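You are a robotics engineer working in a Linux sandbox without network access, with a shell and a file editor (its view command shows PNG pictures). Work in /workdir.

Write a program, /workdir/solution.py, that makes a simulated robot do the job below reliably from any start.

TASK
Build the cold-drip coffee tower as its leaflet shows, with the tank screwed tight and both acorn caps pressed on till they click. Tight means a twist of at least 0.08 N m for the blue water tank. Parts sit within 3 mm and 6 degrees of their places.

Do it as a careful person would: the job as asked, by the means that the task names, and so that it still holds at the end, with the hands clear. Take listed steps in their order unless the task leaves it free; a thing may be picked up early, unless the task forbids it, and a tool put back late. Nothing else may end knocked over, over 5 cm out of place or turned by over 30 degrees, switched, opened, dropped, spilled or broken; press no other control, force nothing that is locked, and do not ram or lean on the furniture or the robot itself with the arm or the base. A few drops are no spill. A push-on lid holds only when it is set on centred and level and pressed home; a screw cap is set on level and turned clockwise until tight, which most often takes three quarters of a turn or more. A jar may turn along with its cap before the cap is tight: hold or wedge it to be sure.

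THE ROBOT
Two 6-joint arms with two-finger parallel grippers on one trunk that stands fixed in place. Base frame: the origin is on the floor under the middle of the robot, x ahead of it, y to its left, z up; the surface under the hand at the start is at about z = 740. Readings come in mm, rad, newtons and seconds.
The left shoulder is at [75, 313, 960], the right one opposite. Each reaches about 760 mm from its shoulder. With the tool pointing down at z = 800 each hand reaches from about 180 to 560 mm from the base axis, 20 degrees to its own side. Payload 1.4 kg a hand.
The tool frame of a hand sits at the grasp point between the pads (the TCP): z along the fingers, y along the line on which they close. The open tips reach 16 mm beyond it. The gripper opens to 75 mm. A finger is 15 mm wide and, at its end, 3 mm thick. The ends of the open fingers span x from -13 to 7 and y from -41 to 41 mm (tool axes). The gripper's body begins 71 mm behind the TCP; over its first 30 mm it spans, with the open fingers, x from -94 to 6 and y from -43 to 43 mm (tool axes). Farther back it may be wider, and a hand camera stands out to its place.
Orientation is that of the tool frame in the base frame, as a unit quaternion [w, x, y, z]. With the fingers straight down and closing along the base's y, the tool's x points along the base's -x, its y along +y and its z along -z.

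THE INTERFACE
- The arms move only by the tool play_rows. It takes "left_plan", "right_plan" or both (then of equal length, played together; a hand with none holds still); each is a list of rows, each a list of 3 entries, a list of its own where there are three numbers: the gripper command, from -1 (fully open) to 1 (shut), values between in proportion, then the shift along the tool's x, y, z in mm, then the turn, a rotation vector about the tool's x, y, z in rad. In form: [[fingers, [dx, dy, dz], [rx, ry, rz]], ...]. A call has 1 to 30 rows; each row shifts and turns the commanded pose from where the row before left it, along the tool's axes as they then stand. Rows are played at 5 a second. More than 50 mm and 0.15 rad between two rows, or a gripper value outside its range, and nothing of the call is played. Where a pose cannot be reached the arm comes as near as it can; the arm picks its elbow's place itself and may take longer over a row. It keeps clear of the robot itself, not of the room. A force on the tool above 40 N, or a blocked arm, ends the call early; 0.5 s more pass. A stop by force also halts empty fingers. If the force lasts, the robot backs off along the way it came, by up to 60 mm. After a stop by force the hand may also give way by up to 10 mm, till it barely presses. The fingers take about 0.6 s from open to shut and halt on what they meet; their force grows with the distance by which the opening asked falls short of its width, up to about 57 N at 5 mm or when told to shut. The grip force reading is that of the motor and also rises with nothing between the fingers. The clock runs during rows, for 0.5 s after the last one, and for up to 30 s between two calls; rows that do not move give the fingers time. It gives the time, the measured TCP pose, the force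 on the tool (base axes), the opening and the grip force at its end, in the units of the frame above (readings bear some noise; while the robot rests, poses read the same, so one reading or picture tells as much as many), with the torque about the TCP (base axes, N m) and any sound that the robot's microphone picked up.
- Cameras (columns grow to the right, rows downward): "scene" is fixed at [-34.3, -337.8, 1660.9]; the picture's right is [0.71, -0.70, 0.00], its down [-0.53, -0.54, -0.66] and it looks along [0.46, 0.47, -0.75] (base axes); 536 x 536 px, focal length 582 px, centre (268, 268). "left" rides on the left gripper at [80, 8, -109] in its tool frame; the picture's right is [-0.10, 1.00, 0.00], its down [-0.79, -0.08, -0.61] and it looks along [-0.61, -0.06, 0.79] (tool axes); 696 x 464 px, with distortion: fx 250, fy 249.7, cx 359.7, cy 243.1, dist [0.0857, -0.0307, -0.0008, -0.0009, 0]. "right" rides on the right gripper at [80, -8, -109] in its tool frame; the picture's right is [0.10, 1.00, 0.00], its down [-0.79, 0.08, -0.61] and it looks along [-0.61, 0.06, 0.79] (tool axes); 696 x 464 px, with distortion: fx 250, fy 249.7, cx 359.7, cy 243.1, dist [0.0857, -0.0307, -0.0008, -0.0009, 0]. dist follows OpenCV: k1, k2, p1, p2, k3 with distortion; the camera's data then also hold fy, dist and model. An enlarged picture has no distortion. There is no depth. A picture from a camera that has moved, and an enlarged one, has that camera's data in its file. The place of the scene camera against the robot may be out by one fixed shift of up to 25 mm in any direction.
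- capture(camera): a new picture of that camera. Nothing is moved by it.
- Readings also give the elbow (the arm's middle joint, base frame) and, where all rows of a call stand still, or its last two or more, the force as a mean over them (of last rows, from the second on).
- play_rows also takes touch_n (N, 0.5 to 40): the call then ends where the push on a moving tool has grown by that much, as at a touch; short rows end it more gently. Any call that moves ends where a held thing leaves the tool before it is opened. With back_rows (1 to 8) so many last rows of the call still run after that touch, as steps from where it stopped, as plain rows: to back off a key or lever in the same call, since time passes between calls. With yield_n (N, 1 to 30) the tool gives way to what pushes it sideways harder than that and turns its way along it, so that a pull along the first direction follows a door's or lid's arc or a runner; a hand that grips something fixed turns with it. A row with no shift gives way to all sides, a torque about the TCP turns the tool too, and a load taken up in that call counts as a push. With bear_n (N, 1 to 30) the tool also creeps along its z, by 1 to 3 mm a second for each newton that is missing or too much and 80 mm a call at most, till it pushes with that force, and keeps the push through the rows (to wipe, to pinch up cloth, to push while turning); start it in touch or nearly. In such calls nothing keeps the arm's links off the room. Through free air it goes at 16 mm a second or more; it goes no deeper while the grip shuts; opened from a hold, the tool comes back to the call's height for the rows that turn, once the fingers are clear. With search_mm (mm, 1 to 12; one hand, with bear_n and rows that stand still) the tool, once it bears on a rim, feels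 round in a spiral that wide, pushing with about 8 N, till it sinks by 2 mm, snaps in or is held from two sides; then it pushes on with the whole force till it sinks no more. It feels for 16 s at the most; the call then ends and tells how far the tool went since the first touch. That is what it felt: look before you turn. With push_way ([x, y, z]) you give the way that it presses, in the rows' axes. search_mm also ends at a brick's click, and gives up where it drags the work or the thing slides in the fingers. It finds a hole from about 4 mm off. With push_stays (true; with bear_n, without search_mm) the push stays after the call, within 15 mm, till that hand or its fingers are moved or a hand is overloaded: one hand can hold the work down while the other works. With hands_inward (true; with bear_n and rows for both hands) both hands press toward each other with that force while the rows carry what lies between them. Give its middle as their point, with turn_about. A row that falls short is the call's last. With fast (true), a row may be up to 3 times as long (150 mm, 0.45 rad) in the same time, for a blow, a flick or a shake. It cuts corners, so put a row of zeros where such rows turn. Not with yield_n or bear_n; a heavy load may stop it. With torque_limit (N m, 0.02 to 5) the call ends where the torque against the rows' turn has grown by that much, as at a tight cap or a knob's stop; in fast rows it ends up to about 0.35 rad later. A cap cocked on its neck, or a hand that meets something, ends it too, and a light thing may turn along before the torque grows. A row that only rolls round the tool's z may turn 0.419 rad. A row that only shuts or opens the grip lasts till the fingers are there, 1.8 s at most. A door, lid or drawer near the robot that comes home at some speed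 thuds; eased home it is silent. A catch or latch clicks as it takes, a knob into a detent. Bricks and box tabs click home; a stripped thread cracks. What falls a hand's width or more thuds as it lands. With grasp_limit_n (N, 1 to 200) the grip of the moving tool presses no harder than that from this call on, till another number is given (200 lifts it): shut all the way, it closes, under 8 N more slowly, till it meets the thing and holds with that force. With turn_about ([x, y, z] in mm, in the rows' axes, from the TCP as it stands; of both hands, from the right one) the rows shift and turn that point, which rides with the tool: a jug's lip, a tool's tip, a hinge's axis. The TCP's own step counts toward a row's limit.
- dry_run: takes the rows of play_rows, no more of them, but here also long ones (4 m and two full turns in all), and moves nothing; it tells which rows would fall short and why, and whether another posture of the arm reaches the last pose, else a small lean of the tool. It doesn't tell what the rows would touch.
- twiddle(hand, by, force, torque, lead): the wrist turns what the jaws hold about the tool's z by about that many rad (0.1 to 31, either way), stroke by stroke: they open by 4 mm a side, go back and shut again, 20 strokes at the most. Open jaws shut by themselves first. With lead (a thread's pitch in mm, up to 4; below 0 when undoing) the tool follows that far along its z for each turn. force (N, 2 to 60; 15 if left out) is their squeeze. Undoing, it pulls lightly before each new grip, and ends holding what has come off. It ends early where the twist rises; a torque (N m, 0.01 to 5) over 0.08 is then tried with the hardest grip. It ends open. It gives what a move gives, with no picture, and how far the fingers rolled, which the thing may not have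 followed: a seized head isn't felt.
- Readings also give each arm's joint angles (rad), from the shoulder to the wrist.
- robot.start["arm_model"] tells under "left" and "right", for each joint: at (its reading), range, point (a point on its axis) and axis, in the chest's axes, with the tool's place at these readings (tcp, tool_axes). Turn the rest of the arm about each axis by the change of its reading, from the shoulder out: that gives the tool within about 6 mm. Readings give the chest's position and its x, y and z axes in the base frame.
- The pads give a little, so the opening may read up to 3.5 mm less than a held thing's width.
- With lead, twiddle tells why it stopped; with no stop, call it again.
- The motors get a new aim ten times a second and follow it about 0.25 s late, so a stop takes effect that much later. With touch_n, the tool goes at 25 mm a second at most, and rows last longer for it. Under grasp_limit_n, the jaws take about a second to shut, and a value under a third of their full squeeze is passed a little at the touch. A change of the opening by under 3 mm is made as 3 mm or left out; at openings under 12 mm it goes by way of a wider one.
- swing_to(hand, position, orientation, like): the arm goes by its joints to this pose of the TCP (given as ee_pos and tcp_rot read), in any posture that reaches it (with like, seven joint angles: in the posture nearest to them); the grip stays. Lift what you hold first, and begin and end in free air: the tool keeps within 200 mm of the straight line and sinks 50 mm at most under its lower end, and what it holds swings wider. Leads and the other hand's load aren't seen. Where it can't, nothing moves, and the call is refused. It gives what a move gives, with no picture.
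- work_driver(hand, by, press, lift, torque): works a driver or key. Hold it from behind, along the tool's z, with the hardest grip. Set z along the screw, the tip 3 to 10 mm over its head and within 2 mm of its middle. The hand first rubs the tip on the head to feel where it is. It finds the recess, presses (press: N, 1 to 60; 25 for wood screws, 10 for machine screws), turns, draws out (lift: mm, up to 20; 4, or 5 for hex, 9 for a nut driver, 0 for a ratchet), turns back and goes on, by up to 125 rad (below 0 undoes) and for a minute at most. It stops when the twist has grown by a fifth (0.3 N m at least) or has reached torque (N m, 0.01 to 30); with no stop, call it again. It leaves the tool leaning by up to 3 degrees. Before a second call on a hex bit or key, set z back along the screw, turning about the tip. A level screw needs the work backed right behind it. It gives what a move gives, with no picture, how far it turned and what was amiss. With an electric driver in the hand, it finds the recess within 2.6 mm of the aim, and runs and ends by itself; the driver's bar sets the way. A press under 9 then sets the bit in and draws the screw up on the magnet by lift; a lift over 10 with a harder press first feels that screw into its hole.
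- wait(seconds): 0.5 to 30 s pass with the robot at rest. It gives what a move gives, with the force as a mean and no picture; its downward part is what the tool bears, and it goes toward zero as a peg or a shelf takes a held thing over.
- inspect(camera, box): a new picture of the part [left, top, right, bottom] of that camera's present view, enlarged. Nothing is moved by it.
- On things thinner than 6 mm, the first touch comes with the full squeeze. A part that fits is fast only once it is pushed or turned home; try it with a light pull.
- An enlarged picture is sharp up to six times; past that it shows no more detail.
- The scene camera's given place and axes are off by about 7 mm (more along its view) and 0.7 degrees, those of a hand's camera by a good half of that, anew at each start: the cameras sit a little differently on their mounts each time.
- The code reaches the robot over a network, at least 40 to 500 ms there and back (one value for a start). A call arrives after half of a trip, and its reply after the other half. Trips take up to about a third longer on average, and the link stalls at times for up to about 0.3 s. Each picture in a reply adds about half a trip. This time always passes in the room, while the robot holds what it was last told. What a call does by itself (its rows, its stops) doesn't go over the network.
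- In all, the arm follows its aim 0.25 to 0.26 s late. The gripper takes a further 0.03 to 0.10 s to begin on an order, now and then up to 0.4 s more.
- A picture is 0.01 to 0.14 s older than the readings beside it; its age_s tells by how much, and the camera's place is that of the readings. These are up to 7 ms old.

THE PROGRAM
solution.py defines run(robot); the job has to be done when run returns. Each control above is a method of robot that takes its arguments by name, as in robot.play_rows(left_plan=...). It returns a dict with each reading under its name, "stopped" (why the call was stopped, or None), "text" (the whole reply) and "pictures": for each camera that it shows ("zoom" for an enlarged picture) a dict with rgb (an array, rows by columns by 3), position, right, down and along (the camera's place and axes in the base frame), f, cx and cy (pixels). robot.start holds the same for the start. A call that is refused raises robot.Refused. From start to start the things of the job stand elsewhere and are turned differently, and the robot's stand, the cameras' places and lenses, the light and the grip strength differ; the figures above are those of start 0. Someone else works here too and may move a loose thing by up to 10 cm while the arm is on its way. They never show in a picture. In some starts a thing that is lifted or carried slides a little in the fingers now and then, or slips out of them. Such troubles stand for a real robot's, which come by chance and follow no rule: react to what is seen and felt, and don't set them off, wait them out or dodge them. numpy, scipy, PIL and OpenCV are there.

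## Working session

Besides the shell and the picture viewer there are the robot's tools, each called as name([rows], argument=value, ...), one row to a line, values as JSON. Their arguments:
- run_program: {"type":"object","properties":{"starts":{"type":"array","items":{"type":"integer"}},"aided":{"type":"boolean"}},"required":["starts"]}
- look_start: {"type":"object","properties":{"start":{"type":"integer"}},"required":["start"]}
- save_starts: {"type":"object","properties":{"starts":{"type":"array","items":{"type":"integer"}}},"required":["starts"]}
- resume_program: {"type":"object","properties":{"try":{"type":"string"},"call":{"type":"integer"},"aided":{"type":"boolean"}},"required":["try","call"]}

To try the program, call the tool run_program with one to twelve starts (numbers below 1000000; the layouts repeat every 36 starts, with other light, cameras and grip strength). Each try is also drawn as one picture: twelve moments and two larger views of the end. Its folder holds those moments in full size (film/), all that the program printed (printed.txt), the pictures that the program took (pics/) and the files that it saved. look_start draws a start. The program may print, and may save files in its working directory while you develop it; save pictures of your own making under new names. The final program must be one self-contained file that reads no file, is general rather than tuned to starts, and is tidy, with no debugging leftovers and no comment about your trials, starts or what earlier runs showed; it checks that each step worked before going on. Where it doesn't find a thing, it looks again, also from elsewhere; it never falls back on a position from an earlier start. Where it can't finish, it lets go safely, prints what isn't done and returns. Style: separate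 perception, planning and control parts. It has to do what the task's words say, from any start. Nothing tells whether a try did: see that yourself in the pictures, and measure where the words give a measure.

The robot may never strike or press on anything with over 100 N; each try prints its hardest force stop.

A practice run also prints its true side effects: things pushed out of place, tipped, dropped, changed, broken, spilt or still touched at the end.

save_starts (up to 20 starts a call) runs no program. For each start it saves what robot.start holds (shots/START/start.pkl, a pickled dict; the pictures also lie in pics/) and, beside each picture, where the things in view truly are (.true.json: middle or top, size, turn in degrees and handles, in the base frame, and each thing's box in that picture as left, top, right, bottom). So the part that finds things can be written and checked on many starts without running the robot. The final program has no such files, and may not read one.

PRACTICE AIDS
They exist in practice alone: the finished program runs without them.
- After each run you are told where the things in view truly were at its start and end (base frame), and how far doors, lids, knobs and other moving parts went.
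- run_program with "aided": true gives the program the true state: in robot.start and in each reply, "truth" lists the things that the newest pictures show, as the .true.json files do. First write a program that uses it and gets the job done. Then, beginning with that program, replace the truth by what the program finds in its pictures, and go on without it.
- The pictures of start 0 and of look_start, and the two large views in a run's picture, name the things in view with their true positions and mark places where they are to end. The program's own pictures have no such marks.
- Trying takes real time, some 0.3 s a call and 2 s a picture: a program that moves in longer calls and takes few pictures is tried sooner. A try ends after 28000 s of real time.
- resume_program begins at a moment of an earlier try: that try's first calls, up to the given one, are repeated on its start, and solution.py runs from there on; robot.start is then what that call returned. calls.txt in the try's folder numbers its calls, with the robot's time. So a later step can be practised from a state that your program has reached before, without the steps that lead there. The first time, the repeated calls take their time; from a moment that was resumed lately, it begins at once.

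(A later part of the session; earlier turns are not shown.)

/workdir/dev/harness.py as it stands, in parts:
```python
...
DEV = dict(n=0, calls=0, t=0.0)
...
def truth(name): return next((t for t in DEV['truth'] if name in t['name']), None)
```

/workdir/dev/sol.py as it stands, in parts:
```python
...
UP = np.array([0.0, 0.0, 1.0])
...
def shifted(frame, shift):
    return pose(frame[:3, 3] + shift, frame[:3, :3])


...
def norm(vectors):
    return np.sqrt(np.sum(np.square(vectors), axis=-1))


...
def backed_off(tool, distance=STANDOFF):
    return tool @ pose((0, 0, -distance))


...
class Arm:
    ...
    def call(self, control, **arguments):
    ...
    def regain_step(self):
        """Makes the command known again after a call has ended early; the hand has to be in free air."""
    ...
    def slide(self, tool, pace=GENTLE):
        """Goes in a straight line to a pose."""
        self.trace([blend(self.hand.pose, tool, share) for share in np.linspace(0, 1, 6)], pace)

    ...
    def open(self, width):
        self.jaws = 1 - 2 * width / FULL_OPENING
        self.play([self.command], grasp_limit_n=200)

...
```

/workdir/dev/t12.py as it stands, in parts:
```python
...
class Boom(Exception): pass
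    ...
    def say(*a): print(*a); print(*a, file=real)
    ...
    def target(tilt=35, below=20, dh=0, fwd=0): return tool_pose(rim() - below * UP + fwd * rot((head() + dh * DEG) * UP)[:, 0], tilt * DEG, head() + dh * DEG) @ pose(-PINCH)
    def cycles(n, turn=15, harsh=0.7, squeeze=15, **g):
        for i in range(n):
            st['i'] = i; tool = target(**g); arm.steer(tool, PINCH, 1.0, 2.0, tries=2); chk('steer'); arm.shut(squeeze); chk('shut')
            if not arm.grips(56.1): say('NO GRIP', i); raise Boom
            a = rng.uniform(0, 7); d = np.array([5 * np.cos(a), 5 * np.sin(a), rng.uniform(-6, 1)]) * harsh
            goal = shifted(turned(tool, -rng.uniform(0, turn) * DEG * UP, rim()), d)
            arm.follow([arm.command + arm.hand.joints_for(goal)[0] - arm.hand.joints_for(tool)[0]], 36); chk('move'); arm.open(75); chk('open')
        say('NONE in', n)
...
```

```bash
cd /workdir; for r in runs/0[2-9][0-9]_start*; do n=$(grep -c "JOLT" $r/out.txt 2>/dev/null); if [ "${n:-0}" -gt 0 ]; then echo "$(basename $r) $(grep JOLT $r/out.txt | cut -c1-28 | head -5 | tr '\n' ';') last: $(grep '^G' $r/out.txt | tail -1 | cut -c1-12)"; fi; done | head -60; grep "^G\|put\|pushed\|TEXT" runs/070_start54/out.txt | head -16 | cut -c1-120;  grep "^G\|put\|pushed\|TEXT" runs/080_start54/out.txt | head -16 | cut -c1-120
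```

```text
058_start54 JOLT (10, (39, 20, -4, 10, -; last: G (10, (39, 
060_start54 JOLT (4, (65, 28, 0, 8, 0, 0; last: G (4, (65, 2
061_start54 JOLT -1 take 22/5 pop; last: G -1 take [-
065_start54 JOLT 0 steer 109/193; last: G 0 steer [ 
069_start54 JOLT 0 open 56/68; last: G 0 open [-7
071_start54 JOLT 0 open 12/14;JOLT 1 steer 10/18; last: G 1 steer [ 
074_start54 JOLT 0 open 26/51; last: G 0 open [-5
075_start54 JOLT 2 shut 161/140; last: G 2 shut [ -
082_start54 JOLT 2 shut 12/34; last: G 2 shut [ 2
083_start54 JOLT 1 open 64/50; last: G 1 open [ 4
084_start54 JOLT 0 shut 17/18; last: G 0 shut [  
085_start54 JOLT 0 shut 153/213; last: G 0 shut [18
086_start54 JOLT -1 lower 21/58; last: G -1 lower [
087_start54 JOLT -1 lower 5/26; last: G -1 lower [
089_start54 JOLT 2 open 20/21; last: G 2 open [-3
G -1 first [40.  -1.  51.3] 0/1 75.0 562,202,948/-121/0 563,202,753/-118/0
G -1 take [-9.3 -0.3 -5.4] 2/2 55.0 560,203,948/-119/1 563,202,753/-118/0
G -1 lift [-10.5  -6.1  -8.2] 1/2 55.0 553,204,999/-119/3 563,202,753/-118/0
   TEXT 16 None ['heard: thud']
G -1 lower [-8.1 -1.9 -6.9] 0/0 54.8 504,-17,815/-106/3 563,202,753/-118/0
G -1 lower [-8.5 -2.8 -6.5] 0/0 54.8 505,-18,807/-106/2 563,202,753/-118/0
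G -1 lower [-9.1  2.1 -6.4] 0/0 54.8 508,-12,796/-106/1 563,202,753/-118/0
G -1 lower [-8.4  2.1 -6.1] 0/0 54.8 506,-16,780/-106/2 563,202,753/-118/0
G -1 lower [-8.5 -1.7 -6.3] 0/0 54.8 506,-17,772/-106/2 563,202,753/-118/0
G -1 put [-7.  -2.2 -6.3] 0/0 74.8 506,-17,772/-106/0 563,202,753/-118/0
put [506.0, -17.0, 772.0] [507.0, -16.0, 772.0]
G 0 steer [-7.  -0.9 -2.6] 0/0 74.8 506,-17,772/-106/0 563,202,753/-118/0
G 0 shut [-7.1 -0.9 -2.6] 0/0 55.0 506,-17,772/-106/0 563,202,753/-118/0
G 0 move [-7.6 -0.2 -2.8] 6/4 55.0 505,-15,776/-112/0 563,202,753/-118/0
G 0 open [-5.4 -1.2  0.8] 1/4 75.0 505,-15,772/-111/0 563,202,753/-118/0
G 1 steer [-9.3 -0.5 -3.1] 0/0 75.0 505,-15,772/-111/0 563,202,753/-118/0
G -1 first [40.  -1.  51.3] 0/1 75.0 562,202,948/-121/0 563,202,753/-118/0
G -1 take [-9.7 -0.3 -3.5] 1/2 54.8 561,204,948/-119/1 563,202,753/-118/0
G -1 lift [-10.5  -4.9  -5.8] 0/2 54.8 554,205,998/-118/3 563,202,753/-118/0
   TEXT 16 None ['heard: thud']
G -1 lower [-9.  -1.9 -4.2] 0/0 54.5 505,-17,817/-106/2 563,202,753/-118/0
G -1 lower [-8.9  0.9 -3.2] 0/0 54.5 507,-14,805/-106/1 563,202,753/-118/0
G -1 lower [-9.5  1.6 -3.1] 0/0 54.5 509,-16,797/-106/1 563,202,753/-118/0
G -1 lower [-9.   2.  -4.1] 0/0 54.5 506,-15,781/-106/2 563,202,753/-118/0
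G -1 lower [-8.5 -1.6 -3.9] 0/0 54.5 506,-17,772/-106/2 563,202,753/-118/0
G -1 put [-9.2 -1.8 -3.3] 0/0 75.0 507,-17,772/-106/0 563,202,753/-118/0
put [507.0, -17.0, 772.0] [507.0, -16.0, 772.0]
G 0 steer [-7.2 -0.3 -2.5] 0/0 75.0 507,-17,772/-106/0 563,202,753/-118/0
G 0 shut [-9.2  0.3 -3. ] 0/0 54.8 507,-17,772/-106/0 563,202,753/-118/0
G 0 move [-9.4 -0.6 -3.1] 5/1 54.8 507,-16,772/-111/1 563,202,753/-118/0
G 0 open [-9.3 -0.9 -3.1] 0/0 74.8 507,-16,772/-111/0 563,202,753/-118/0
G 1 steer [-9.6 -0.5 -2.4] 0/0 74.8 507,-16,772/-111/0 563,202,753/-118/0
```

```bash
cd /workdir && cat >> dev/acts.py <<'EOF'
def again(n, **g):
    for k in range(4):
        try: return cycles(n, **g)
        except Boom: pass
        except Setback as e: say('SB', str(e)[-100:-60])
        arm.call('wait', seconds=1); arm.open(75); arm.slide(shifted(backed_off(arm.hand.pose), 20 * UP)); arm.regain_step(); B.sounds.clear(); st['T'] = DEV['truth']
        v = truth('valve'); say('after', v['centre'], v['tilt'], 't', DEV['t'])
        if v['tilt'] > 4 or v['centre'][2] > 776: return
        arm.slide(backed_off(target()))
EOF
echo "look(); transfer(); again(24, turn=8)" > dev/variants.txt; echo "look(); transfer(); again(24, turn=8, harsh=0.5)" >> dev/variants.txt; cat dev/events.py | head -30
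```

```text
# things that moved while no hand was shut on them
import sys,glob; sys.path.insert(0,'/workdir/dev')
import lib0,numpy as np
for run in sorted(glob.glob('/workdir/runs/%s*'%sys.argv[1])):
    L=lib0.load(run);last={};print(run.split('/')[-1])
    for n,e in enumerate(L):
        r=e['r']
        if 'left_ee_pos' in r: S=r
        T=r.get('truth') or []
        for t in T:
            if 'post' in t['name'] or 'cap' in t['name']: continue
            c=np.array(t['centre']);d=min(np.linalg.norm(c-S[h+'_ee_pos']) for h in ('left','right'))
            if t['name'] in last:
                m,c0,d0=last[t['name']]
                if np.linalg.norm(c-c0)>8 and d>60: print('  ',t['name'],'calls',m,n,c0,c,'tilt',t['tilt'],'hand dist %.0f > %.0f'%(d0,d),'t',S['time_s'],(e['tag'] or {}).get('where',[])[-6:-2])
            last[t['name']]=(n,c,d)
```

resume_program(try="053_start54", call=970, aided=true)

```text
start 54: the program ran to its end; ended at 1359 s after 79 calls; force stops 0; side effects: none; picture: runs/091_start54/film.png
truly, at the start (base frame, mm): tower base middle [563.0, 202.0, 753.0], turned -118.0 degrees; cork pad middle [372.0, 606.0, 756.0], turned -123.0 degrees; small carafe middle [345.0, 517.0, 770.0], turned -95.0 degrees; carafe funnel middle [365.0, 393.0, 750.0], turned -83.0 degrees; two-pin post middle [621.0, 12.0, 809.0], turned -86.0 degrees; two-pin post middle [625.0, -48.0, 809.0], turned -86.0 degrees; round-hole shelf middle [493.0, 477.0, 757.0], turned -77.0 degrees; brass collar middle [412.0, 312.0, 747.0], turned -100.0 degrees; amber brew cup middle [370.0, 220.0, 770.0], turned -97.0 degrees; stemmed filter middle [414.0, 136.0, 765.0], turned -88.0 degrees; drip dish middle [383.0, 56.0, 747.0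], turned -94.0 degrees; socket post middle [629.0, -108.0, 798.0], turned -86.0 degrees; socket post middle [633.0, -168.0, 798.0], turned -86.0 degrees; square-hole shelf middle [584.0, 498.0, 757.0], turned -77.0 degrees; drip valve middle [507.0, -16.0, 772.0], turned -106.0 degrees; tank lid middle [460.0, -222.0, 752.0], turned -89.0 degrees
truly, at the end (base frame, mm): tower base middle [563.0, 202.0, 753.0], turned -118.0 degrees; cork pad middle [563.0, 202.0, 754.0], turned -166.0 degrees; small carafe middle [563.0, 203.0, 789.0], turned -144.0 degrees; carafe funnel middle [458.0, 306.0, 750.0], turned -55.0 degrees; two-pin post middle [532.0, 146.0, 813.0], turned -79.0 degrees; round-hole shelf middle [563.0, 202.0, 855.0], turned -119.0 degrees; brass collar middle [563.0, 202.0, 860.0], turned -111.0 degrees; amber brew cup middle [563.0, 203.0, 874.0], turned -95.0 degrees; stemmed filter middle [563.0, 203.0, 873.0], turned -60.0 degrees; drip dish middle [563.0, 203.0, 905.0], turned -69.0 degrees; socket post middle [593.0, 258.0, 912.0], turned -35.0 degrees; socket post middle [532.0, 146.0, 912.0], turned -48.0 degrees; square-hole shelf middle [562.0, 202.0, 951.0], turned -118.0 degrees; drip valve middle [426.0, -73.0, 753.0], turned -12.0 degrees; tank lid middle [460.0, -222.0, 752.0], turned -89.0 degrees; acorn cap middle [593.0, 258.0, 966.0], turned -61.0 degrees
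put [507.0, -16.0, 772.0] [507.0, -16.0, 772.0]
JOLT 6 open 5/38
after [426.0, -73.0, 753.0] 66 t 1359.3
```

```bash
cd /workdir && (timeout 500 python3 dev/events.py 05[13]_ 2>&1; timeout 200 python3 dev/events.py 023_ 2>&1) | cut -c1-190 | awk '/_start/{n=0} {n++; if(n<6) print}' | head -110
```

```text
051_start1
   square-hole shelf calls 951 952 [503. 229. 951.] [512. 232. 951.] tilt 3 hand dist 62 > 65 t 1219.1 ['build', 'put_in', 'fasten', 'screw_tight']
   drip valve calls 951 952 [503. 229. 948.] [512. 232. 949.] tilt 3 hand dist 65 > 67 t 1219.1 ['build', 'put_in', 'fasten', 'screw_tight']
   square-hole shelf calls 957 958 [512. 233. 952.] [503. 230. 951.] tilt 0 hand dist 64 > 64 t 1227.0 ['build', 'put_in', 'fasten', 'screw_tight']
   drip valve calls 957 958 [512. 233. 949.] [503. 230. 948.] tilt 0 hand dist 67 > 67 t 1227.0 ['build', 'put_in', 'fasten', 'screw_tight']
051_start13
   brass collar calls 862 863 [515. 208. 860.] [513. 200. 865.] tilt 20 hand dist 146 > 129 t 1382.2 ['fasten', 'screw_tight', 'stroke', 'turn']
   amber brew cup calls 862 863 [516. 208. 874.] [512. 207. 881.] tilt 26 hand dist 132 > 113 t 1382.2 ['fasten', 'screw_tight', 'stroke', 'turn']
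   drip dish calls 862 863 [515. 207. 905.] [-126.  277.    7.] tilt 0 hand dist 101 > 1176 t 1382.2 ['fasten', 'screw_tight', 'stroke', 'turn']
   square-hole shelf calls 862 863 [517. 206. 951.] [657. 265. 745.] tilt 180 hand dist 55 > 295 t 1382.2 ['fasten', 'screw_tight', 'stroke', 'turn']
051_start14
051_start17
051_start2
051_start4
   carafe funnel calls 126 127 [459. 420. 750.] [454. 493. 750.] tilt 0 hand dist 70 > 73 t 173.2 ['pick', 'steer', 'slide', 'trace']
051_start5
051_start7
   drip dish calls 518 519 [498. 173. 905.] [491. 178. 906.] tilt 3 hand dist 335 > 85 t 739.8 ['put_in', 'carry', 'go', 'travel']
   drip dish calls 522 523 [491. 178. 906.] [498. 173. 906.] tilt 0 hand dist 85 > 92 t 751.8 ['put_in', 'insert', 'slide', 'trace']
051_start8
051_start9
053_start36
053_start39
053_start42
053_start46
   drip valve calls 865 866 [532. 227. 951.] [530. 227. 989.] tilt 5 hand dist 65 > 67 t 1334.2 ['recover', 'get_clear', 'slide', 'trace']
   drip valve calls 870 871 [527. 227. 987.] [526. 227. 978.] tilt 7 hand dist 67 > 66 t 1343.8 ['put_in', 'carry', 'go', 'travel']
   drip valve calls 874 875 [526. 227. 978.] [531. 225. 970.] tilt 0 hand dist 65 > 64 t 1356.8 ['put_in', 'insert', 'slide', 'trace']
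   round-hole shelf calls 903 904 [532. 226. 855.] [521. 225. 855.] tilt 7 hand dist 174 > 165 t 1387.1 ['put_in', 'insert', 'lower', 'lower']
053_start48
053_start51
053_start52
   brass collar calls 877 878 [552. 196. 861.] [544. 193. 861.] tilt 2 hand dist 160 > 160 t 1173.0 ['build', 'put_in', 'fasten', 'screw_tight']
   amber brew cup calls 877 878 [552. 196. 875.] [543. 194. 876.] tilt 5 hand dist 146 > 145 t 1173.0 ['build', 'put_in', 'fasten', 'screw_tight']
   stemmed filter calls 877 878 [551. 197. 874.] [542. 196. 876.] tilt 9 hand dist 147 > 145 t 1173.0 ['build', 'put_in', 'fasten', 'screw_tight']
   drip dish calls 877 878 [551. 197. 906.] [541. 196. 908.] tilt 4 hand dist 115 > 113 t 1173.0 ['build', 'put_in', 'fasten', 'screw_tight']
053_start54
   stemmed filter calls 402 403 [414. 136. 765.] [443.  94. 765.] tilt 0 hand dist 243 > 114 t 491.8 ['fetch', 'pick', 'go', 'travel']
   stemmed filter calls 404 405 [448.  88. 765.] [456.  76. 765.] tilt 0 hand dist 119 > 130 t 493.7 ['run', 'run', 'assemble', 'persist']
   carafe funnel calls 532 533 [565. 202. 821.] [439. 286. 759.] tilt 50 hand dist 107 > 224 t 658.7 ['put_in', 'fasten', 'let_go', 'ease']
   carafe funnel calls 533 534 [439. 286. 759.] [462. 286. 758.] tilt 35 hand dist 224 > 214 t 659.7 ['build', 'put_in', 'fasten', 'let_go']
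053_start55
   small carafe calls 95 96 [325. 511. 770.] [390. 530. 770.] tilt 0 hand dist 354 > 106 t 159.3 ['fetch', 'pick', 'go', 'travel']
   round-hole shelf calls 343 344 [517. 471. 803.] [548. 471. 757.] tilt 0 hand dist 13 > 157 t 525.5 ['put_in', 'carry', 'go', 'travel']
   square-hole shelf calls 1250 1251 [558. 238. 951.] [568. 241. 951.] tilt 3 hand dist 97 > 74 t 1981.7 ['come_back', 'steer', 'slide', 'trace']
   drip valve calls 1250 1251 [558. 238. 948.] [568. 241. 948.] tilt 3 hand dist 99 > 75 t 1981.7 ['come_back', 'steer', 'slide', 'trace']
053_start83
023_start0
   brass collar calls 683 684 [531. 222. 861.] [523. 221. 860.] tilt 0 hand dist 138 > 176 t 906.2 ['build', 'press_dome', 'slide', 'trace']
   amber brew cup calls 683 684 [531. 223. 874.] [523. 221. 874.] tilt 0 hand dist 127 > 163 t 906.2 ['build', 'press_dome', 'slide', 'trace']
   stemmed filter calls 683 684 [532. 223. 873.] [524. 221. 873.] tilt 0 hand dist 128 > 164 t 906.2 ['build', 'press_dome', 'slide', 'trace']
   drip dish calls 683 684 [533. 224. 906.] [523. 221. 905.] tilt 0 hand dist 100 > 133 t 906.2 ['build', 'press_dome', 'slide', 'trace']
023_start11
   brass collar calls 690 691 [498. 236. 861.] [490. 235. 860.] tilt 0 hand dist 123 > 167 t 1017.3 ['build', 'press_dome', 'slide', 'trace']
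   amber brew cup calls 690 691 [499. 236. 874.] [490. 235. 874.] tilt 0 hand dist 111 > 154 t 1017.3 ['build', 'press_dome', 'slide', 'trace']
   stemmed filter calls 690 691 [499. 236. 873.] [490. 236. 873.] tilt 0 hand dist 112 > 155 t 1017.3 ['build', 'press_dome', 'slide', 'trace']
   drip dish calls 690 691 [502. 236. 906.] [490. 236. 905.] tilt 0 hand dist 85 > 125 t 1017.3 ['build', 'press_dome', 'slide', 'trace']
023_start13
   round-hole shelf calls 765 766 [523. 204. 855.] [516. 208. 855.] tilt 0 hand dist 132 > 180 t 1105.3 ['build', 'press_dome', 'slide', 'trace']
   brass collar calls 765 766 [523. 204. 861.] [516. 208. 860.] tilt 0 hand dist 127 > 176 t 1105.3 ['build', 'press_dome', 'slide', 'trace']
   amber brew cup calls 765 766 [524. 203. 874.] [516. 209. 874.] tilt 0 hand dist 116 > 164 t 1105.3 ['build', 'press_dome', 'slide', 'trace']
   stemmed filter calls 765 766 [525. 204. 873.] [517. 209. 873.] tilt 0 hand dist 117 > 165 t 1105.3 ['build', 'press_dome', 'slide', 'trace']
023_start14
   drip dish calls 838 839 [553. 238. 906.] [546. 242. 905.] tilt 0 hand dist 92 > 137 t 1055.5 ['build', 'press_dome', 'slide', 'trace']
   square-hole shelf calls 838 839 [554. 238. 952.] [547. 242. 951.] tilt 0 hand dist 70 > 103 t 1055.5 ['build', 'press_dome', 'slide', 'trace']
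   round-hole shelf calls 934 935 [545. 242. 855.] [535. 241. 857.] tilt 12 hand dist 162 > 160 t 1177.9 ['run', 'accomplish', 'recover', 'get_clear']
   brass collar calls 934 935 [546. 242. 860.] [534. 242. 862.] tilt 12 hand dist 157 > 155 t 1177.9 ['run', 'accomplish', 'recover', 'get_clear']
023_start17
   brass collar calls 720 721 [561. 208. 861.] [553. 208. 860.] tilt 0 hand dist 128 > 168 t 1142.3 ['build', 'press_dome', 'slide', 'trace']
   amber brew cup calls 720 721 [563. 208. 874.] [553. 208. 874.] tilt 0 hand dist 116 > 155 t 1142.3 ['build', 'press_dome', 'slide', 'trace']
   stemmed filter calls 720 721 [563. 209. 873.] [553. 209. 873.] tilt 0 hand dist 118 > 157 t 1142.3 ['build', 'press_dome', 'slide', 'trace']
   drip dish calls 720 721 [566. 209. 906.] [554. 208. 905.] tilt 0 hand dist 91 > 127 t 1142.3 ['build', 'press_dome', 'slide', 'trace']
023_start18
   amber brew cup calls 758 759 [571. 199. 874.] [563. 202. 874.] tilt 0 hand dist 129 > 172 t 1265.7 ['build', 'press_dome', 'slide', 'trace']
   stemmed filter calls 758 759 [572. 199. 873.] [565. 203. 873.] tilt 0 hand dist 130 > 174 t 1265.7 ['build', 'press_dome', 'slide', 'trace']
   drip dish calls 758 759 [572. 198. 906.] [563. 202. 905.] tilt 0 hand dist 103 > 146 t 1265.7 ['build', 'press_dome', 'slide', 'trace']
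   square-hole shelf calls 758 759 [572. 199. 952.] [564. 203. 951.] tilt 0 hand dist 78 > 111 t 1265.7 ['build', 'press_dome', 'slide', 'trace']
023_start3
   amber brew cup calls 711 712 [572. 218. 874.] [564. 221. 874.] tilt 0 hand dist 121 > 168 t 978.3 ['build', 'press_dome', 'slide', 'trace']
   stemmed filter calls 711 712 [572. 217. 873.] [564. 220. 873.] tilt 0 hand dist 121 > 168 t 978.3 ['build', 'press_dome', 'slide', 'trace']
   drip dish calls 711 712 [574. 216. 906.] [564. 221. 905.] tilt 0 hand dist 96 > 141 t 978.3 ['build', 'press_dome', 'slide', 'trace']
   square-hole shelf calls 711 712 [574. 218. 952.] [564. 222. 951.] tilt 0 hand dist 74 > 108 t 978.3 ['build', 'press_dome', 'slide', 'trace']
023_start4
   brass collar calls 764 765 [557. 219. 861.] [549. 219. 860.] tilt 0 hand dist 127 > 170 t 939.0 ['build', 'press_dome', 'slide', 'trace']
   amber brew cup calls 764 765 [558. 219. 874.] [549. 218. 874.] tilt 0 hand dist 116 > 156 t 939.0 ['build', 'press_dome', 'slide', 'trace']
   stemmed filter calls 764 765 [559. 218. 873.] [550. 217. 873.] tilt 0 hand dist 116 > 157 t 939.0 ['build', 'press_dome', 'slide', 'trace']
   drip dish calls 764 765 [561. 220. 906.] [549. 218. 905.] tilt 0 hand dist 90 > 127 t 939.0 ['build', 'press_dome', 'slide', 'trace']
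023_start6
   round-hole shelf calls 746 747 [558. 207. 856.] [549. 206. 855.] tilt 0 hand dist 129 > 167 t 961.5 ['build', 'press_dome', 'slide', 'trace']
   brass collar calls 746 747 [558. 206. 861.] [549. 206. 860.] tilt 0 hand dist 124 > 162 t 961.5 ['build', 'press_dome', 'slide', 'trace']
   amber brew cup calls 746 747 [559. 207. 875.] [549. 206. 874.] tilt 0 hand dist 112 > 149 t 961.5 ['build', 'press_dome', 'slide', 'trace']
   stemmed filter calls 746 747 [560. 207. 873.] [550. 205. 873.] tilt 0 hand dist 113 > 149 t 961.5 ['build', 'press_dome', 'slide', 'trace']
023_start7
   brass collar calls 324 325 [372. 335. 797.] [373. 350. 747.] tilt 0 hand dist 16 > 113 t 447.1 ['build', 'carry', 'go', 'travel']
   drip dish calls 754 755 [507. 169. 906.] [498. 172. 905.] tilt 0 hand dist 91 > 133 t 1051.1 ['build', 'press_dome', 'slide', 'trace']
   square-hole shelf calls 754 755 [506. 169. 952.] [498. 172. 951.] tilt 0 hand dist 65 > 95 t 1051.1 ['build', 'press_dome', 'slide', 'trace']
   drip valve calls 870 871 [496. 172. 948.] [498. 179. 955.] tilt 3 hand dist 67 > 60 t 1227.3 ['run', 'accomplish', 'build', 'screw_tight']
```

resume_program(try="053_start54", call=970, aided=true)

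```text
start 54: the program ran to its end; ended at 1574 s after 223 calls; force stops 0; side effects: none; picture: runs/092_start54/film.png
truly, at the start (base frame, mm): tower base middle [563.0, 202.0, 753.0], turned -118.0 degrees; cork pad middle [372.0, 606.0, 756.0], turned -123.0 degrees; small carafe middle [345.0, 517.0, 770.0], turned -95.0 degrees; carafe funnel middle [365.0, 393.0, 750.0], turned -83.0 degrees; two-pin post middle [621.0, 12.0, 809.0], turned -86.0 degrees; two-pin post middle [625.0, -48.0, 809.0], turned -86.0 degrees; round-hole shelf middle [493.0, 477.0, 757.0], turned -77.0 degrees; brass collar middle [412.0, 312.0, 747.0], turned -100.0 degrees; amber brew cup middle [370.0, 220.0, 770.0], turned -97.0 degrees; stemmed filter middle [414.0, 136.0, 765.0], turned -88.0 degrees; drip dish middle [383.0, 56.0, 747.0], turned -94.0 degrees; socket post middle [629.0, -108.0, 798.0], turned -86.0 degrees; socket post middle [633.0, -168.0, 798.0], turned -86.0 degrees; square-hole shelf middle [584.0, 498.0, 757.0], turned -77.0 degrees; drip valve middle [507.0, -16.0, 772.0], turned -106.0 degrees; tank lid middle [460.0, -222.0, 752.0], turned -89.0 degrees
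truly, at the end (base frame, mm): tower base middle [563.0, 202.0, 753.0], turned -118.0 degrees; small carafe middle [563.0, 203.0, 789.0], turned -144.0 degrees; carafe funnel middle [458.0, 306.0, 750.0], turned -55.0 degrees; two-pin post middle [532.0, 146.0, 813.0], turned -79.0 degrees; round-hole shelf middle [563.0, 202.0, 855.0], turned -119.0 degrees; brass collar middle [563.0, 202.0, 860.0], turned -111.0 degrees; amber brew cup middle [563.0, 203.0, 874.0], turned -95.0 degrees; stemmed filter middle [563.0, 203.0, 873.0], turned -61.0 degrees; drip dish middle [563.0, 203.0, 905.0], turned -69.0 degrees; socket post middle [593.0, 258.0, 912.0], turned -35.0 degrees; socket post middle [532.0, 146.0, 912.0], turned -48.0 degrees; square-hole shelf middle [562.0, 202.0, 951.0], turned -119.0 degrees; drip valve middle [492.0, 34.0, 772.0], turned -19.0 degrees; tank lid middle [460.0, -222.0, 752.0], turned -89.0 degrees; acorn cap middle [593.0, 258.0, 966.0], turned -61.0 degrees; acorn cap middle [532.0, 146.0, 966.0], turned -74.0 degrees
put [485.0, 17.0, 777.0] [507.0, -16.0, 772.0]
JOLT 2 open 14/9
JOLT 5 shut 11/14
JOLT 7 shut 32/21
after [491.0, 16.0, 772.0] 0 t 1362.7
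JOLT 4 shut 16/11
JOLT 5 shut 24/26
after [493.0, 21.0, 772.0] 0 t 1409.6
JOLT 0 shut 10/12
NONE in 24
```

```bash
cd /workdir; for r in 092 091 082 083 075 070 080; do echo "== $r"; grep "^G" runs/${r}_start54/out.txt | grep -v "lower\|lift\|take\|first" | awk '{n=NF; split($(n-1),a,"/"); s=s " " substr($3,1,2) a[2] "/" a[3]; if ($3=="open"||$3=="put") {printf "%s |", s; s=""}} END {print s}' | cut -c1-1500; done
```

```text
== 092
 pu-48/7 | st-48/0 sh-48/1 mo-53/1 op-53/0 | st-53/0 sh-52/1 mo-54/0 op-51/0 | st-51/0 sh-48/2 mo-49/2 op-35/2 | st-36/0 sh-36/1 mo-36/1 op-36/0 | st-36/0 sh-36/0 mo-39/0 op-40/0 | st-40/0 sh-29/3 mo-29/3 op-29/0 | st-29/0 sh-21/3 mo-22/2 op-21/0 | st-21/0 sh11/2 st-10/0 sh-9/1 mo-15/0 op-15/0 | st-15/0 sh-14/1 mo-15/0 op-15/0 | st-15/0 sh-14/1 mo-14/1 op-14/0 | st-14/0 sh-14/1 mo-15/1 op-15/0 | st-15/0 sh1/10 mo1/9 op1/0 | st1/0 sh-23/8 st-23/0 sh-13/6 mo-13/7 op-13/0 | st-13/0 sh-13/0 mo-17/1 op-17/0 | st-17/0 sh-17/2 mo-18/1 op-16/0 | st-16/0 sh-16/1 mo-17/0 op-17/0 | st-17/0 sh-17/1 mo-19/1 op-19/0 | st-19/0 sh-18/1 mo-19/1 op-19/0 | st-19/0 sh-17/1 mo-19/0 op-19/0 | st-19/0 sh-18/1 mo-18/1 op-14/0 | st-14/0 sh-13/1 mo-18/1 op-18/0 | st-18/0 sh-16/1 mo-19/0 op-19/0 | st-19/0 sh-18/0 mo-19/0 op-19/0 | st-19/0 sh-18/1 mo-19/0 op-19/0 | st-19/0 sh-17/1 mo-19/0 op-19/0 | st-19/0 sh-17/2 mo-18/1 op-18/0 | st-18/0 sh-16/1 mo-16/1 op-16/0 | st-16/0 sh-16/1 mo-19/0 op-19/0 | st-19/0 sh-18/1 mo-18/1 op-18/0 | st-18/0 sh-18/1 mo-18/1 op-18/0 | st-18/0 sh-18/0 mo-19/0 op-19/0 | st-19/0 sh-19/0 mo-19/0 op-19/0 | st-19/0 sh-18/1 mo-18/1 op-18/0 | st-18/0 sh-18/1 mo-18/1 op-18/0 | st-18/0 sh-17/1 mo-19/0 op-19/0 | st-19/0 sh-19/1 mo-19/1 op-19/0 |
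== 091
 pu-106/0 | st-106/0 sh-106/0 mo-111/1 op-111/0 | st-111/0 sh-110/0 mo-112/0 op-111/0 | st-111/0 sh-111/0 mo-112/0 op-112/0 | st-112/0 sh-111/1 mo-111/1 op-111/0 | st-111/0 sh-111/0 mo-112/0 op-112/0 | st-112/0 sh-110/2 mo-112/0 op-112/0 | st-112/0 sh-111/1 mo-112/1 op-117/15 |
== 082
 pu-106/0 | st-106/0 sh-106/1 mo-112/1 op-112/0 | st-112/0 sh-110/1 mo-112/1 op-112/0 | st-112/0 sh-100/6
== 083
 pu-106/0 | st-106/0 sh-106/0 mo-107/0 op-107/0 | st-107/0 sh-106/0 mo-111/0 op-175/70 |
== 075
 pu-106/0 | st-106/0 sh-106/0 mo-108/0 op-108/0 | st-108/0 sh-112/0 mo-114/0 op-114/0 | st-114/0 sh85/70
== 070
 pu-106/0 | st-106/0 sh-106/0 mo-112/0 op-111/0 | st-111/0 sh-110/1 mo-112/0 op-112/0 | st-112/0 sh-111/1 mo-112/0 op-112/0 | st-112/0 sh-111/1 mo-112/0 op-108/0 | st-108/0 sh-108/1 mo-111/1 op-109/0 | st-109/0 sh-107/0 mo-110/0 op-110/0 | st-110/0 sh-109/0 mo-112/0 op-112/0 | st-112/0 sh-111/1 mo-112/0 op-112/0 | st-112/0 sh-111/1 mo-111/1 op-110/0 | st-110/0 sh-109/0 mo-111/0 op-110/0 | st-110/0 sh-106/0 mo-109/0 op-109/0 | st-109/0 sh-108/1 mo-110/0 op-105/0 | st-105/0 sh-104/1 mo-110/1 op-110/0 | st-110/0 sh-109/1 mo-110/1 op-110/0 | st-110/0 sh-109/1 mo-110/1 op-110/0 | st-110/0 sh-108/1 mo-110/1 op-109/0 | st-109/0 sh-109/2 mo-109/0 op-108/0 | st-108/0 sh-106/1 mo-108/1 op-108/0 | st-108/0 sh-107/1 mo-109/0 op-108/0 | st-108/0 sh-108/0 mo-108/1 op-107/0 | st-107/0 sh-107/1 mo-108/0 op-107/0 | st-107/0 sh-105/1 mo-107/1 op-107/0 | st-107/0 sh-105/0 mo-107/1 op-106/0 | st-106/0 sh-105/1 mo-106/0 op-105/0 | st-105/0 sh-105/1 mo-107/0 op-106/0 | st-106/0 sh-105/1 mo-105/1 op-104/0 | st-104/0 sh-103/1 mo-105/1 op-104/0 | st-104/0 sh-103/1 mo-103/1 op-103/0 | st-103/0 sh-103/1 mo-103/1 op-103/0 | st-103/0 sh-103/0 mo-105/1 op-105/0 | st-105/0 sh-104/1 mo-105/0 op-105/0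 | st-105/0 sh-104/1 mo-105/1 op-105/0 | st-105/0 sh-104/1 mo-105/1 op-105/0 | st-105/0 sh-104/2 mo-106/0 op-106/0 | st-106/0 sh-105/1 mo-105/1 op-105/0 | st-105/0 sh-104/2 mo-104/2 op-101/0 | st-101/0 sh-101/0 mo-106/0 op-105/0 | st-105/0 sh-105/0 mo-105/0 op-104/0 | st-104/0 sh-103/1 mo-105/0 op-103/0 | st-103
== 080
 pu-106/0 | st-106/0 sh-106/0 mo-111/1 op-111/0 | st-111/0 sh-110/1 mo-111/1 op-111/0 | st-111/0 sh-110/1 mo-110/1 op-109/0 | st-109/0 sh-106/2 mo-107/1 op-107/0 | st-107/0 sh-106/0 mo-111/0 op-108/0 | st-108/0 sh-106/1 mo-107/1 op-107/0 | st-107/0 sh-106/1 mo-110/0 op-110/0 | st-110/0 sh-109/1 mo-112/0 op-112/0 | st-112/0 sh-110/2 mo-110/2 op-110/0 | st-110/0 sh-109/1 mo-111/1 op-111/0 | st-111/0 sh-110/1 mo-112/0 op-112/0 | st-112/0 sh-111/1 mo-112/0 op-111/0 | st-111/0 sh-111/0 mo-112/0 op-112/0 | st-112/0 sh-111/1 mo-111/1 op-111/0 | st-111/0 sh-107/1 mo-108/1 op-108/0 | st-108/0 sh-107/1 mo-108/1 op-104/0 |
```

```bash
cd /workdir && for r in runs/051_* runs/053_*; do h=$(awk '/STEP \(.tank/{f=1} f&&/off seat/&&/ tank /' $r/out.txt | sed -E 's/.*off seat \[([^]]*)\] tilt ([0-9.]+).*/\1 \2/' | awk '{printf "%s/%s ", $3, $4}' | cut -c1-230); echo "$(basename $r) $h"; done; grep -h "height" runs/073_start54/out.txt runs/062_start54/out.txt | head
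```

```text
051_start1 34./0.5 14.5/0.3 10.9/0.7 4.6/0.9 4.5/0.1 4.1/0.2 3.7/0.1 3.3/0.1 2.8/0.1 2.4/0.1 1.9/0.2 1.4/0.1 1./0.0 0.6/0.1 0.1/0.1 -0./0.1 0./0.2 
051_start13 20.3/1.6 16./0.3 4.6/1.0 4.4/0.1 4./0.2 3.5/0.2 3.1/0.3 2.7/0.3 2.2/0.2 1.7/0.3 2.3/1.6 -0.6/0.9 
051_start14 34.7/0.6 15.7/0.3 9.3/0.8 4.5/0.6 4.5/0.1 4.2/0.0 3.8/0.2 3.4/0.1 3.1/0.1 2.7/0.1 2.3/0.1 1.9/0.1 1.6/0.1 1.2/0.1 0.9/0.1 0.5/0.1 0.2/0.1 0./0.1 -0.1/0.1 
051_start17 
051_start2 37.2/0.1 12.3/0.8 4.6/1.8 4.5/0.2 4.2/0.1 3.8/0.2 3.5/0.1 3./0.1 2.7/0.1 2.2/0.2 1.9/0.1 1.6/0.1 1.1/0.1 0.7/0.1 0.3/0.1 0.1/0.2 0./0.2 
051_start4 32.3/0.4 14.5/0.4 4.7/0.9 4.3/0.1 4./0.3 3.6/0.2 3.2/0.3 2.8/0.2 2.5/0.2 2./0.1 1.5/0.3 1.5/0.5 0.8/0.2 0.4/0.2 0.4/0.5 0.2/0.1 
051_start5 
051_start7 24.7/0.6 16./0.3 4.6/0.4 4.3/0.1 3.9/0.1 3.6/0.1 3.1/0.2 2.7/0.3 2.3/0.2 1.8/0.2 1.5/0.2 1./0.1 0.6/0.1 0.2/0.2 -0./0.2 0./0.1 
051_start8 36./0.4 13./0.9 4.7/1.2 4.4/0.2 4.1/0.2 3.8/0.2 3.5/0.2 3.1/0.1 2.9/0.3 2.6/0.3 2.2/0.1 1.9/0.2 1.5/0.2 1.3/0.3 0.9/0.2 0.6/0.2 0.3/0.2 -0./0.2 -0.1/0.4 -0./0.3 
051_start9 
053_start36 32.8/0.3 11.3/0.7 4.6/1.5 4.3/0.0 4./0.0 3.6/0.1 3.2/0.1 2.9/0.0 2.5/0.1 2.1/0.1 1.7/0.1 1.4/0.0 1./0.0 0.6/0.1 0.2/0.1 0.1/0.2 0.2/0.2 
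053_start39 33.7/0.6 16./0.5 4.3/3.1 4.5/0.2 4.1/0.2 3.8/0.1 3.3/0.1 2.9/0.2 2.6/0.2 2./0.2 1.7/0.3 1.4/0.1 0.9/0.2 0.6/0.1 0.2/0.1 -0.1/0.1 -0.1/0.1 
053_start42 38.2/0.2 15.2/0.5 4.6/3.5 4.5/0.1 4./0.0 3.7/0.0 3.4/0.0 3./0.0 2.7/0.0 2.4/0.1 1.9/0.0 1.5/0.1 1.2/0.1 0.8/0.1 0.6/0.0 0.1/0.1 0.3/0.2 0.2/0.2 
053_start46 31.8/0.5 11.3/0.4 34.8/6.9 13.9/7.2 37.5/6.3 34.2/6.0 27./2.8 25.2/2.7 35.5/1.2 14.7/1.9 4.6/1.3 4.3/0.4 3.9/0.5 3.4/0.3 4./1.0 
053_start48 
053_start51 29.5/0.2 12.3/0.3 4.3/0.2 4.4/0.1 3.9/0.0 3.5/0.1 3.1/0.1 2.7/0.1 2.3/0.0 1.8/0.1 1.4/0.0 1./0.1 0.6/0.0 0.2/0.0 0./0.1 0.1/0.1 
053_start52 29.3/0.6 14.9/0.5 4.6/0.7 4.5/0.1 5.1/1.9 4.7/1.0 6.7/1.3 
053_start54 33.6/0.3 13.9/0.7 9./0.8 4.5/0.7 4.5/0.1 4.2/0.1 3.7/0.1 3.2/0.2 2.8/0.2 2.4/0.2 3.7/0.6 3.7/1.9 2.3/0.6 3./0.9 
053_start55 32.3/0.9 14.6/0.3 4.7/1.2 4.5/0.2 4.3/0.1 4./0.1 3.6/0.1 3.4/0.2 3./0.2 2.7/0.1 2.3/0.2 1.9/0.2 1.5/0.1 1.2/0.0 0.9/0.1 0.6/0.1 0.3/0.1 0.1/0.2 0./0.1 
053_start83 
stroke done, height 1.7
orbit 1 height 1.7
```

```bash
cd /workdir && cat > dev/slides.py <<'EOF'
import re,glob,sys,numpy as np
for run in sorted(g for p in sys.argv[1:] for g in glob.glob('/workdir/runs/%s*'%p)):
    out=[];first=True;n=0
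    for l in open(run+'/out.txt'):
        if l.startswith('STEP'): first=True
        m=re.match(r'\s+look (\d+) c(\d+) .*?cpu\S+ (.{3,7}) sup (\S+) moved \[(.*?)\] tower',l)
        if m and first:
            first=False;n+=1
            v=np.array(m.group(5).split(),float)
            if np.linalg.norm(v[:3])>1.5 or np.linalg.norm(v[3:5])>2.5: out.append('%s(%.1f,z%.1f,r%.0f)'%(m.group(3)[:5],np.linalg.norm(v[:2]),v[2],np.linalg.norm(v[3:5])))
    print(run.split('/')[-1],n,*out)
EOF
python3 dev/slides.py 023_ 051_ 053_ | cut -c1-220
```

```text
023_start0 18 cork (0.9,z1.4,r0) caraf(1.7,z0.5,r0) funne(2.2,z0.8,r0) two-p(1.1,z1.3,r2) colla(2.1,z0.3,r0) acorn(1.3,z1.6,r1) acorn(1.7,z0.4,r0)
023_start11 18 socke(2.0,z-0.6,r1) acorn(1.7,z0.6,r2) tank(1.5,z0.4,r0)
023_start13 17 two-p(2.0,z0.6,r1) two-p(1.8,z0.4,r1) squar(1.9,z-0.2,r0) tank(1.9,z0.6,r0)
023_start14 17 caraf(1.7,z0.4,r3) two-p(3.2,z-0.1,r2) two-p(1.5,z-0.0,r1) colla(1.6,z-0.1,r0) socke(2.3,z0.3,r0) socke(1.5,z0.8,r0) squar(1.6,z-0.1,r0) acorn(1.7,z1.1,r1) acorn(1.3,z1.1,r2)
023_start17 17 cork (2.5,z-0.0,r0) caraf(2.2,z0.3,r0) funne(2.7,z0.3,r0) round(1.8,z0.5,r0) colla(2.5,z0.5,r0) squar(2.1,z0.5,r0) acorn(1.3,z1.7,r2) acorn(1.8,z0.7,r1) tank(2.5,z0.5,r0)
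023_start18 18 cork (2.2,z1.3,r0) caraf(3.3,z0.8,r0) funne(2.3,z0.9,r0) two-p(1.0,z1.4,r1) two-p(1.7,z0.8,r2) colla(2.2,z0.3,r0) socke(3.7,z1.7,r1) squar(1.6,z-0.4,r1) acorn(1.0,z1.4,r2)
023_start3 18 cork (1.7,z0.8,r0) caraf(3.0,z0.1,r0) two-p(1.3,z1.0,r1) two-p(1.8,z0.5,r2) acorn(1.3,z1.1,r1) lid(0.8,z-3.6,r0)
023_start4 17 cork (1.4,z1.0,r0) funne(1.9,z0.8,r0) two-p(1.7,z1.1,r1) two-p(1.4,z0.5,r1) round(2.5,z-0.3,r1) colla(2.3,z0.8,r0) cup(2.0,z0.5,r0) socke(2.5,z-0.7,r0) socke(3.2,z0.2,r0) acorn(1.7,z1.4,r0) valve(1.6,z0.5,r
023_start6 18 cork (1.4,z0.7,r0) funne(2.0,z0.5,r0) two-p(2.0,z0.5,r2) two-p(1.7,z0.0,r2) round(1.9,z-0.0,r0) colla(2.4,z0.5,r0) filte(1.4,z0.6,r0) squar(1.7,z0.1,r0) acorn(1.2,z0.9,r1) tank(3.1,z1.0,r0) lid(1.5,z0.4,r0)
023_start7 17 two-p(1.8,z-0.3,r1) round(1.6,z-0.1,r0) valve(1.6,z-0.0,r0)
051_start1 18 squar(2.0,z-0.5,r0) acorn(1.1,z1.1,r2) acorn(1.8,z1.6,r2)
051_start13 19 socke(1.5,z1.0,r1) squar(1.8,z-0.3,r0) tank(1.9,z0.5,r0) tank(6.0,z0.1,r2) tank(1.1,z-2.9,r1)
051_start14 18 two-p(2.5,z-0.2,r2) socke(2.2,z0.1,r0) socke(1.6,z0.7,r0) squar(1.7,z-0.4,r0) acorn(1.3,z0.9,r1)
051_start17 8 cork (3.4,z0.7,r0) caraf(2.7,z0.3,r0) funne(2.1,z0.5,r0) two-p(2.3,z1.5,r1) two-p(1.3,z0.7,r2) round(1.8,z0.5,r0) colla(2.7,z0.6,r0) cup(1.7,z0.9,r0)
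051_start2 18 cork (1.7,z1.0,r0) caraf(1.8,z0.6,r0) funne(1.4,z0.6,r0) two-p(2.0,z0.6,r2) colla(2.2,z0.6,r0) cup(2.0,z0.6,r0) dish(1.7,z0.7,r0) socke(2.3,z0.8,r1) tank(1.7,z1.0,r0)
051_start4 18 cork (2.0,z1.0,r0) caraf(2.2,z0.6,r0) funne(2.6,z0.9,r0) two-p(1.4,z1.3,r1) two-p(2.4,z0.4,r1) round(2.9,z-0.1,r1) colla(2.2,z0.7,r0) cup(3.0,z0.7,r0) dish(1.5,z0.7,r0) socke(3.4,z-0.3,r0) socke(3.2,z0.7,r0
051_start5 8 cork (2.9,z1.0,r0) caraf(1.9,z0.6,r0) funne(2.5,z0.9,r0) two-p(2.2,z1.3,r2) two-p(1.6,z0.3,r1) round(1.9,z0.1,r0) colla(2.5,z0.9,r0)
051_start7 18 cork (1.1,z1.0,r0) two-p(1.7,z0.9,r0) two-p(1.7,z0.7,r1) socke(6.0,z-23.0,r5) valve(1.9,z0.0,r0)
051_start8 18
051_start9 12 cork (2.5,z2.3,r0) caraf(2.8,z1.7,r0) funne(1.9,z2.2,r0) two-p(1.8,z2.2,r1) two-p(1.7,z1.9,r2) round(1.6,z-5.1,r3) colla(2.2,z1.3,r0) filte(0.2,z1.9,r0) socke(0.6,z1.6,r1) socke(3.3,z-1.7,r2)
053_start36 18 cork (2.3,z1.1,r0) caraf(1.5,z0.8,r0) funne(2.5,z0.9,r0) two-p(2.1,z1.5,r3) colla(1.9,z0.7,r0) acorn(1.3,z1.6,r1) acorn(1.4,z0.6,r0) valve(1.2,z1.2,r0) tank(1.6,z1.2,r0) lid(1.3,z1.4,r0)
053_start39 18 caraf(1.7,z0.2,r0) two-p(1.8,z0.3,r2) socke(3.7,z-1.6,r2) acorn(1.6,z0.9,r1) tank(1.7,z0.8,r0)
053_start42 18 two-p(1.7,z-0.1,r2) colla(2.2,z0.5,r0) acorn(1.5,z1.3,r1) acorn(1.6,z1.1,r0) tank(1.6,z0.9,r0)
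053_start46 21 cork (1.1,z1.2,r0) two-p(1.5,z1.0,r2) two-p(1.6,z2.0,r2) socke(1.1,z1.1,r0) socke(1.0,z1.3,r1) valve(2.4,z-1.2,r1) tank(6.4,z-1.3,r8) tank(5.4,z3.3,r6) tank(7.1,z-2.0,r7)
053_start48 0
053_start51 18 two-p(1.5,z0.5,r1) acorn(1.5,z0.6,r0) valve(2.2,z0.1,r0)
053_start52 19 cork (1.5,z-0.1,r0) funne(2.1,z0.7,r0) two-p(1.4,z-0.6,r2) colla(1.6,z0.3,r0) socke(1.5,z0.4,r1) socke(2.6,z1.1,r0) squar(1.7,z-0.2,r0) tank(1.6,z0.8,r0) tank(5.5,z-1.3,r1) tank(3.1,z1.0,r1)
053_start54 20 cork (1.4,z0.9,r0) caraf(3.1,z0.9,r0) funne(2.4,z1.1,r0) two-p(1.0,z1.5,r0) round(2.1,z1.6,r1) colla(2.5,z0.7,r0) socke(2.6,z1.4,r0) tank(5.8,z0.8,r2) tank(2.2,z-1.7,r1) tank(6.0,z1.7,r1)
053_start55 23 colla(2.2,z0.2,r0) tank(3.0,z-0.1,r1) acorn(18.1,z-0.5,r4) acorn(22.3,z-5.4,r4) acorn(3.6,z2.4,r1) acorn(7.2,z2.2,r1)
053_start83 0
```

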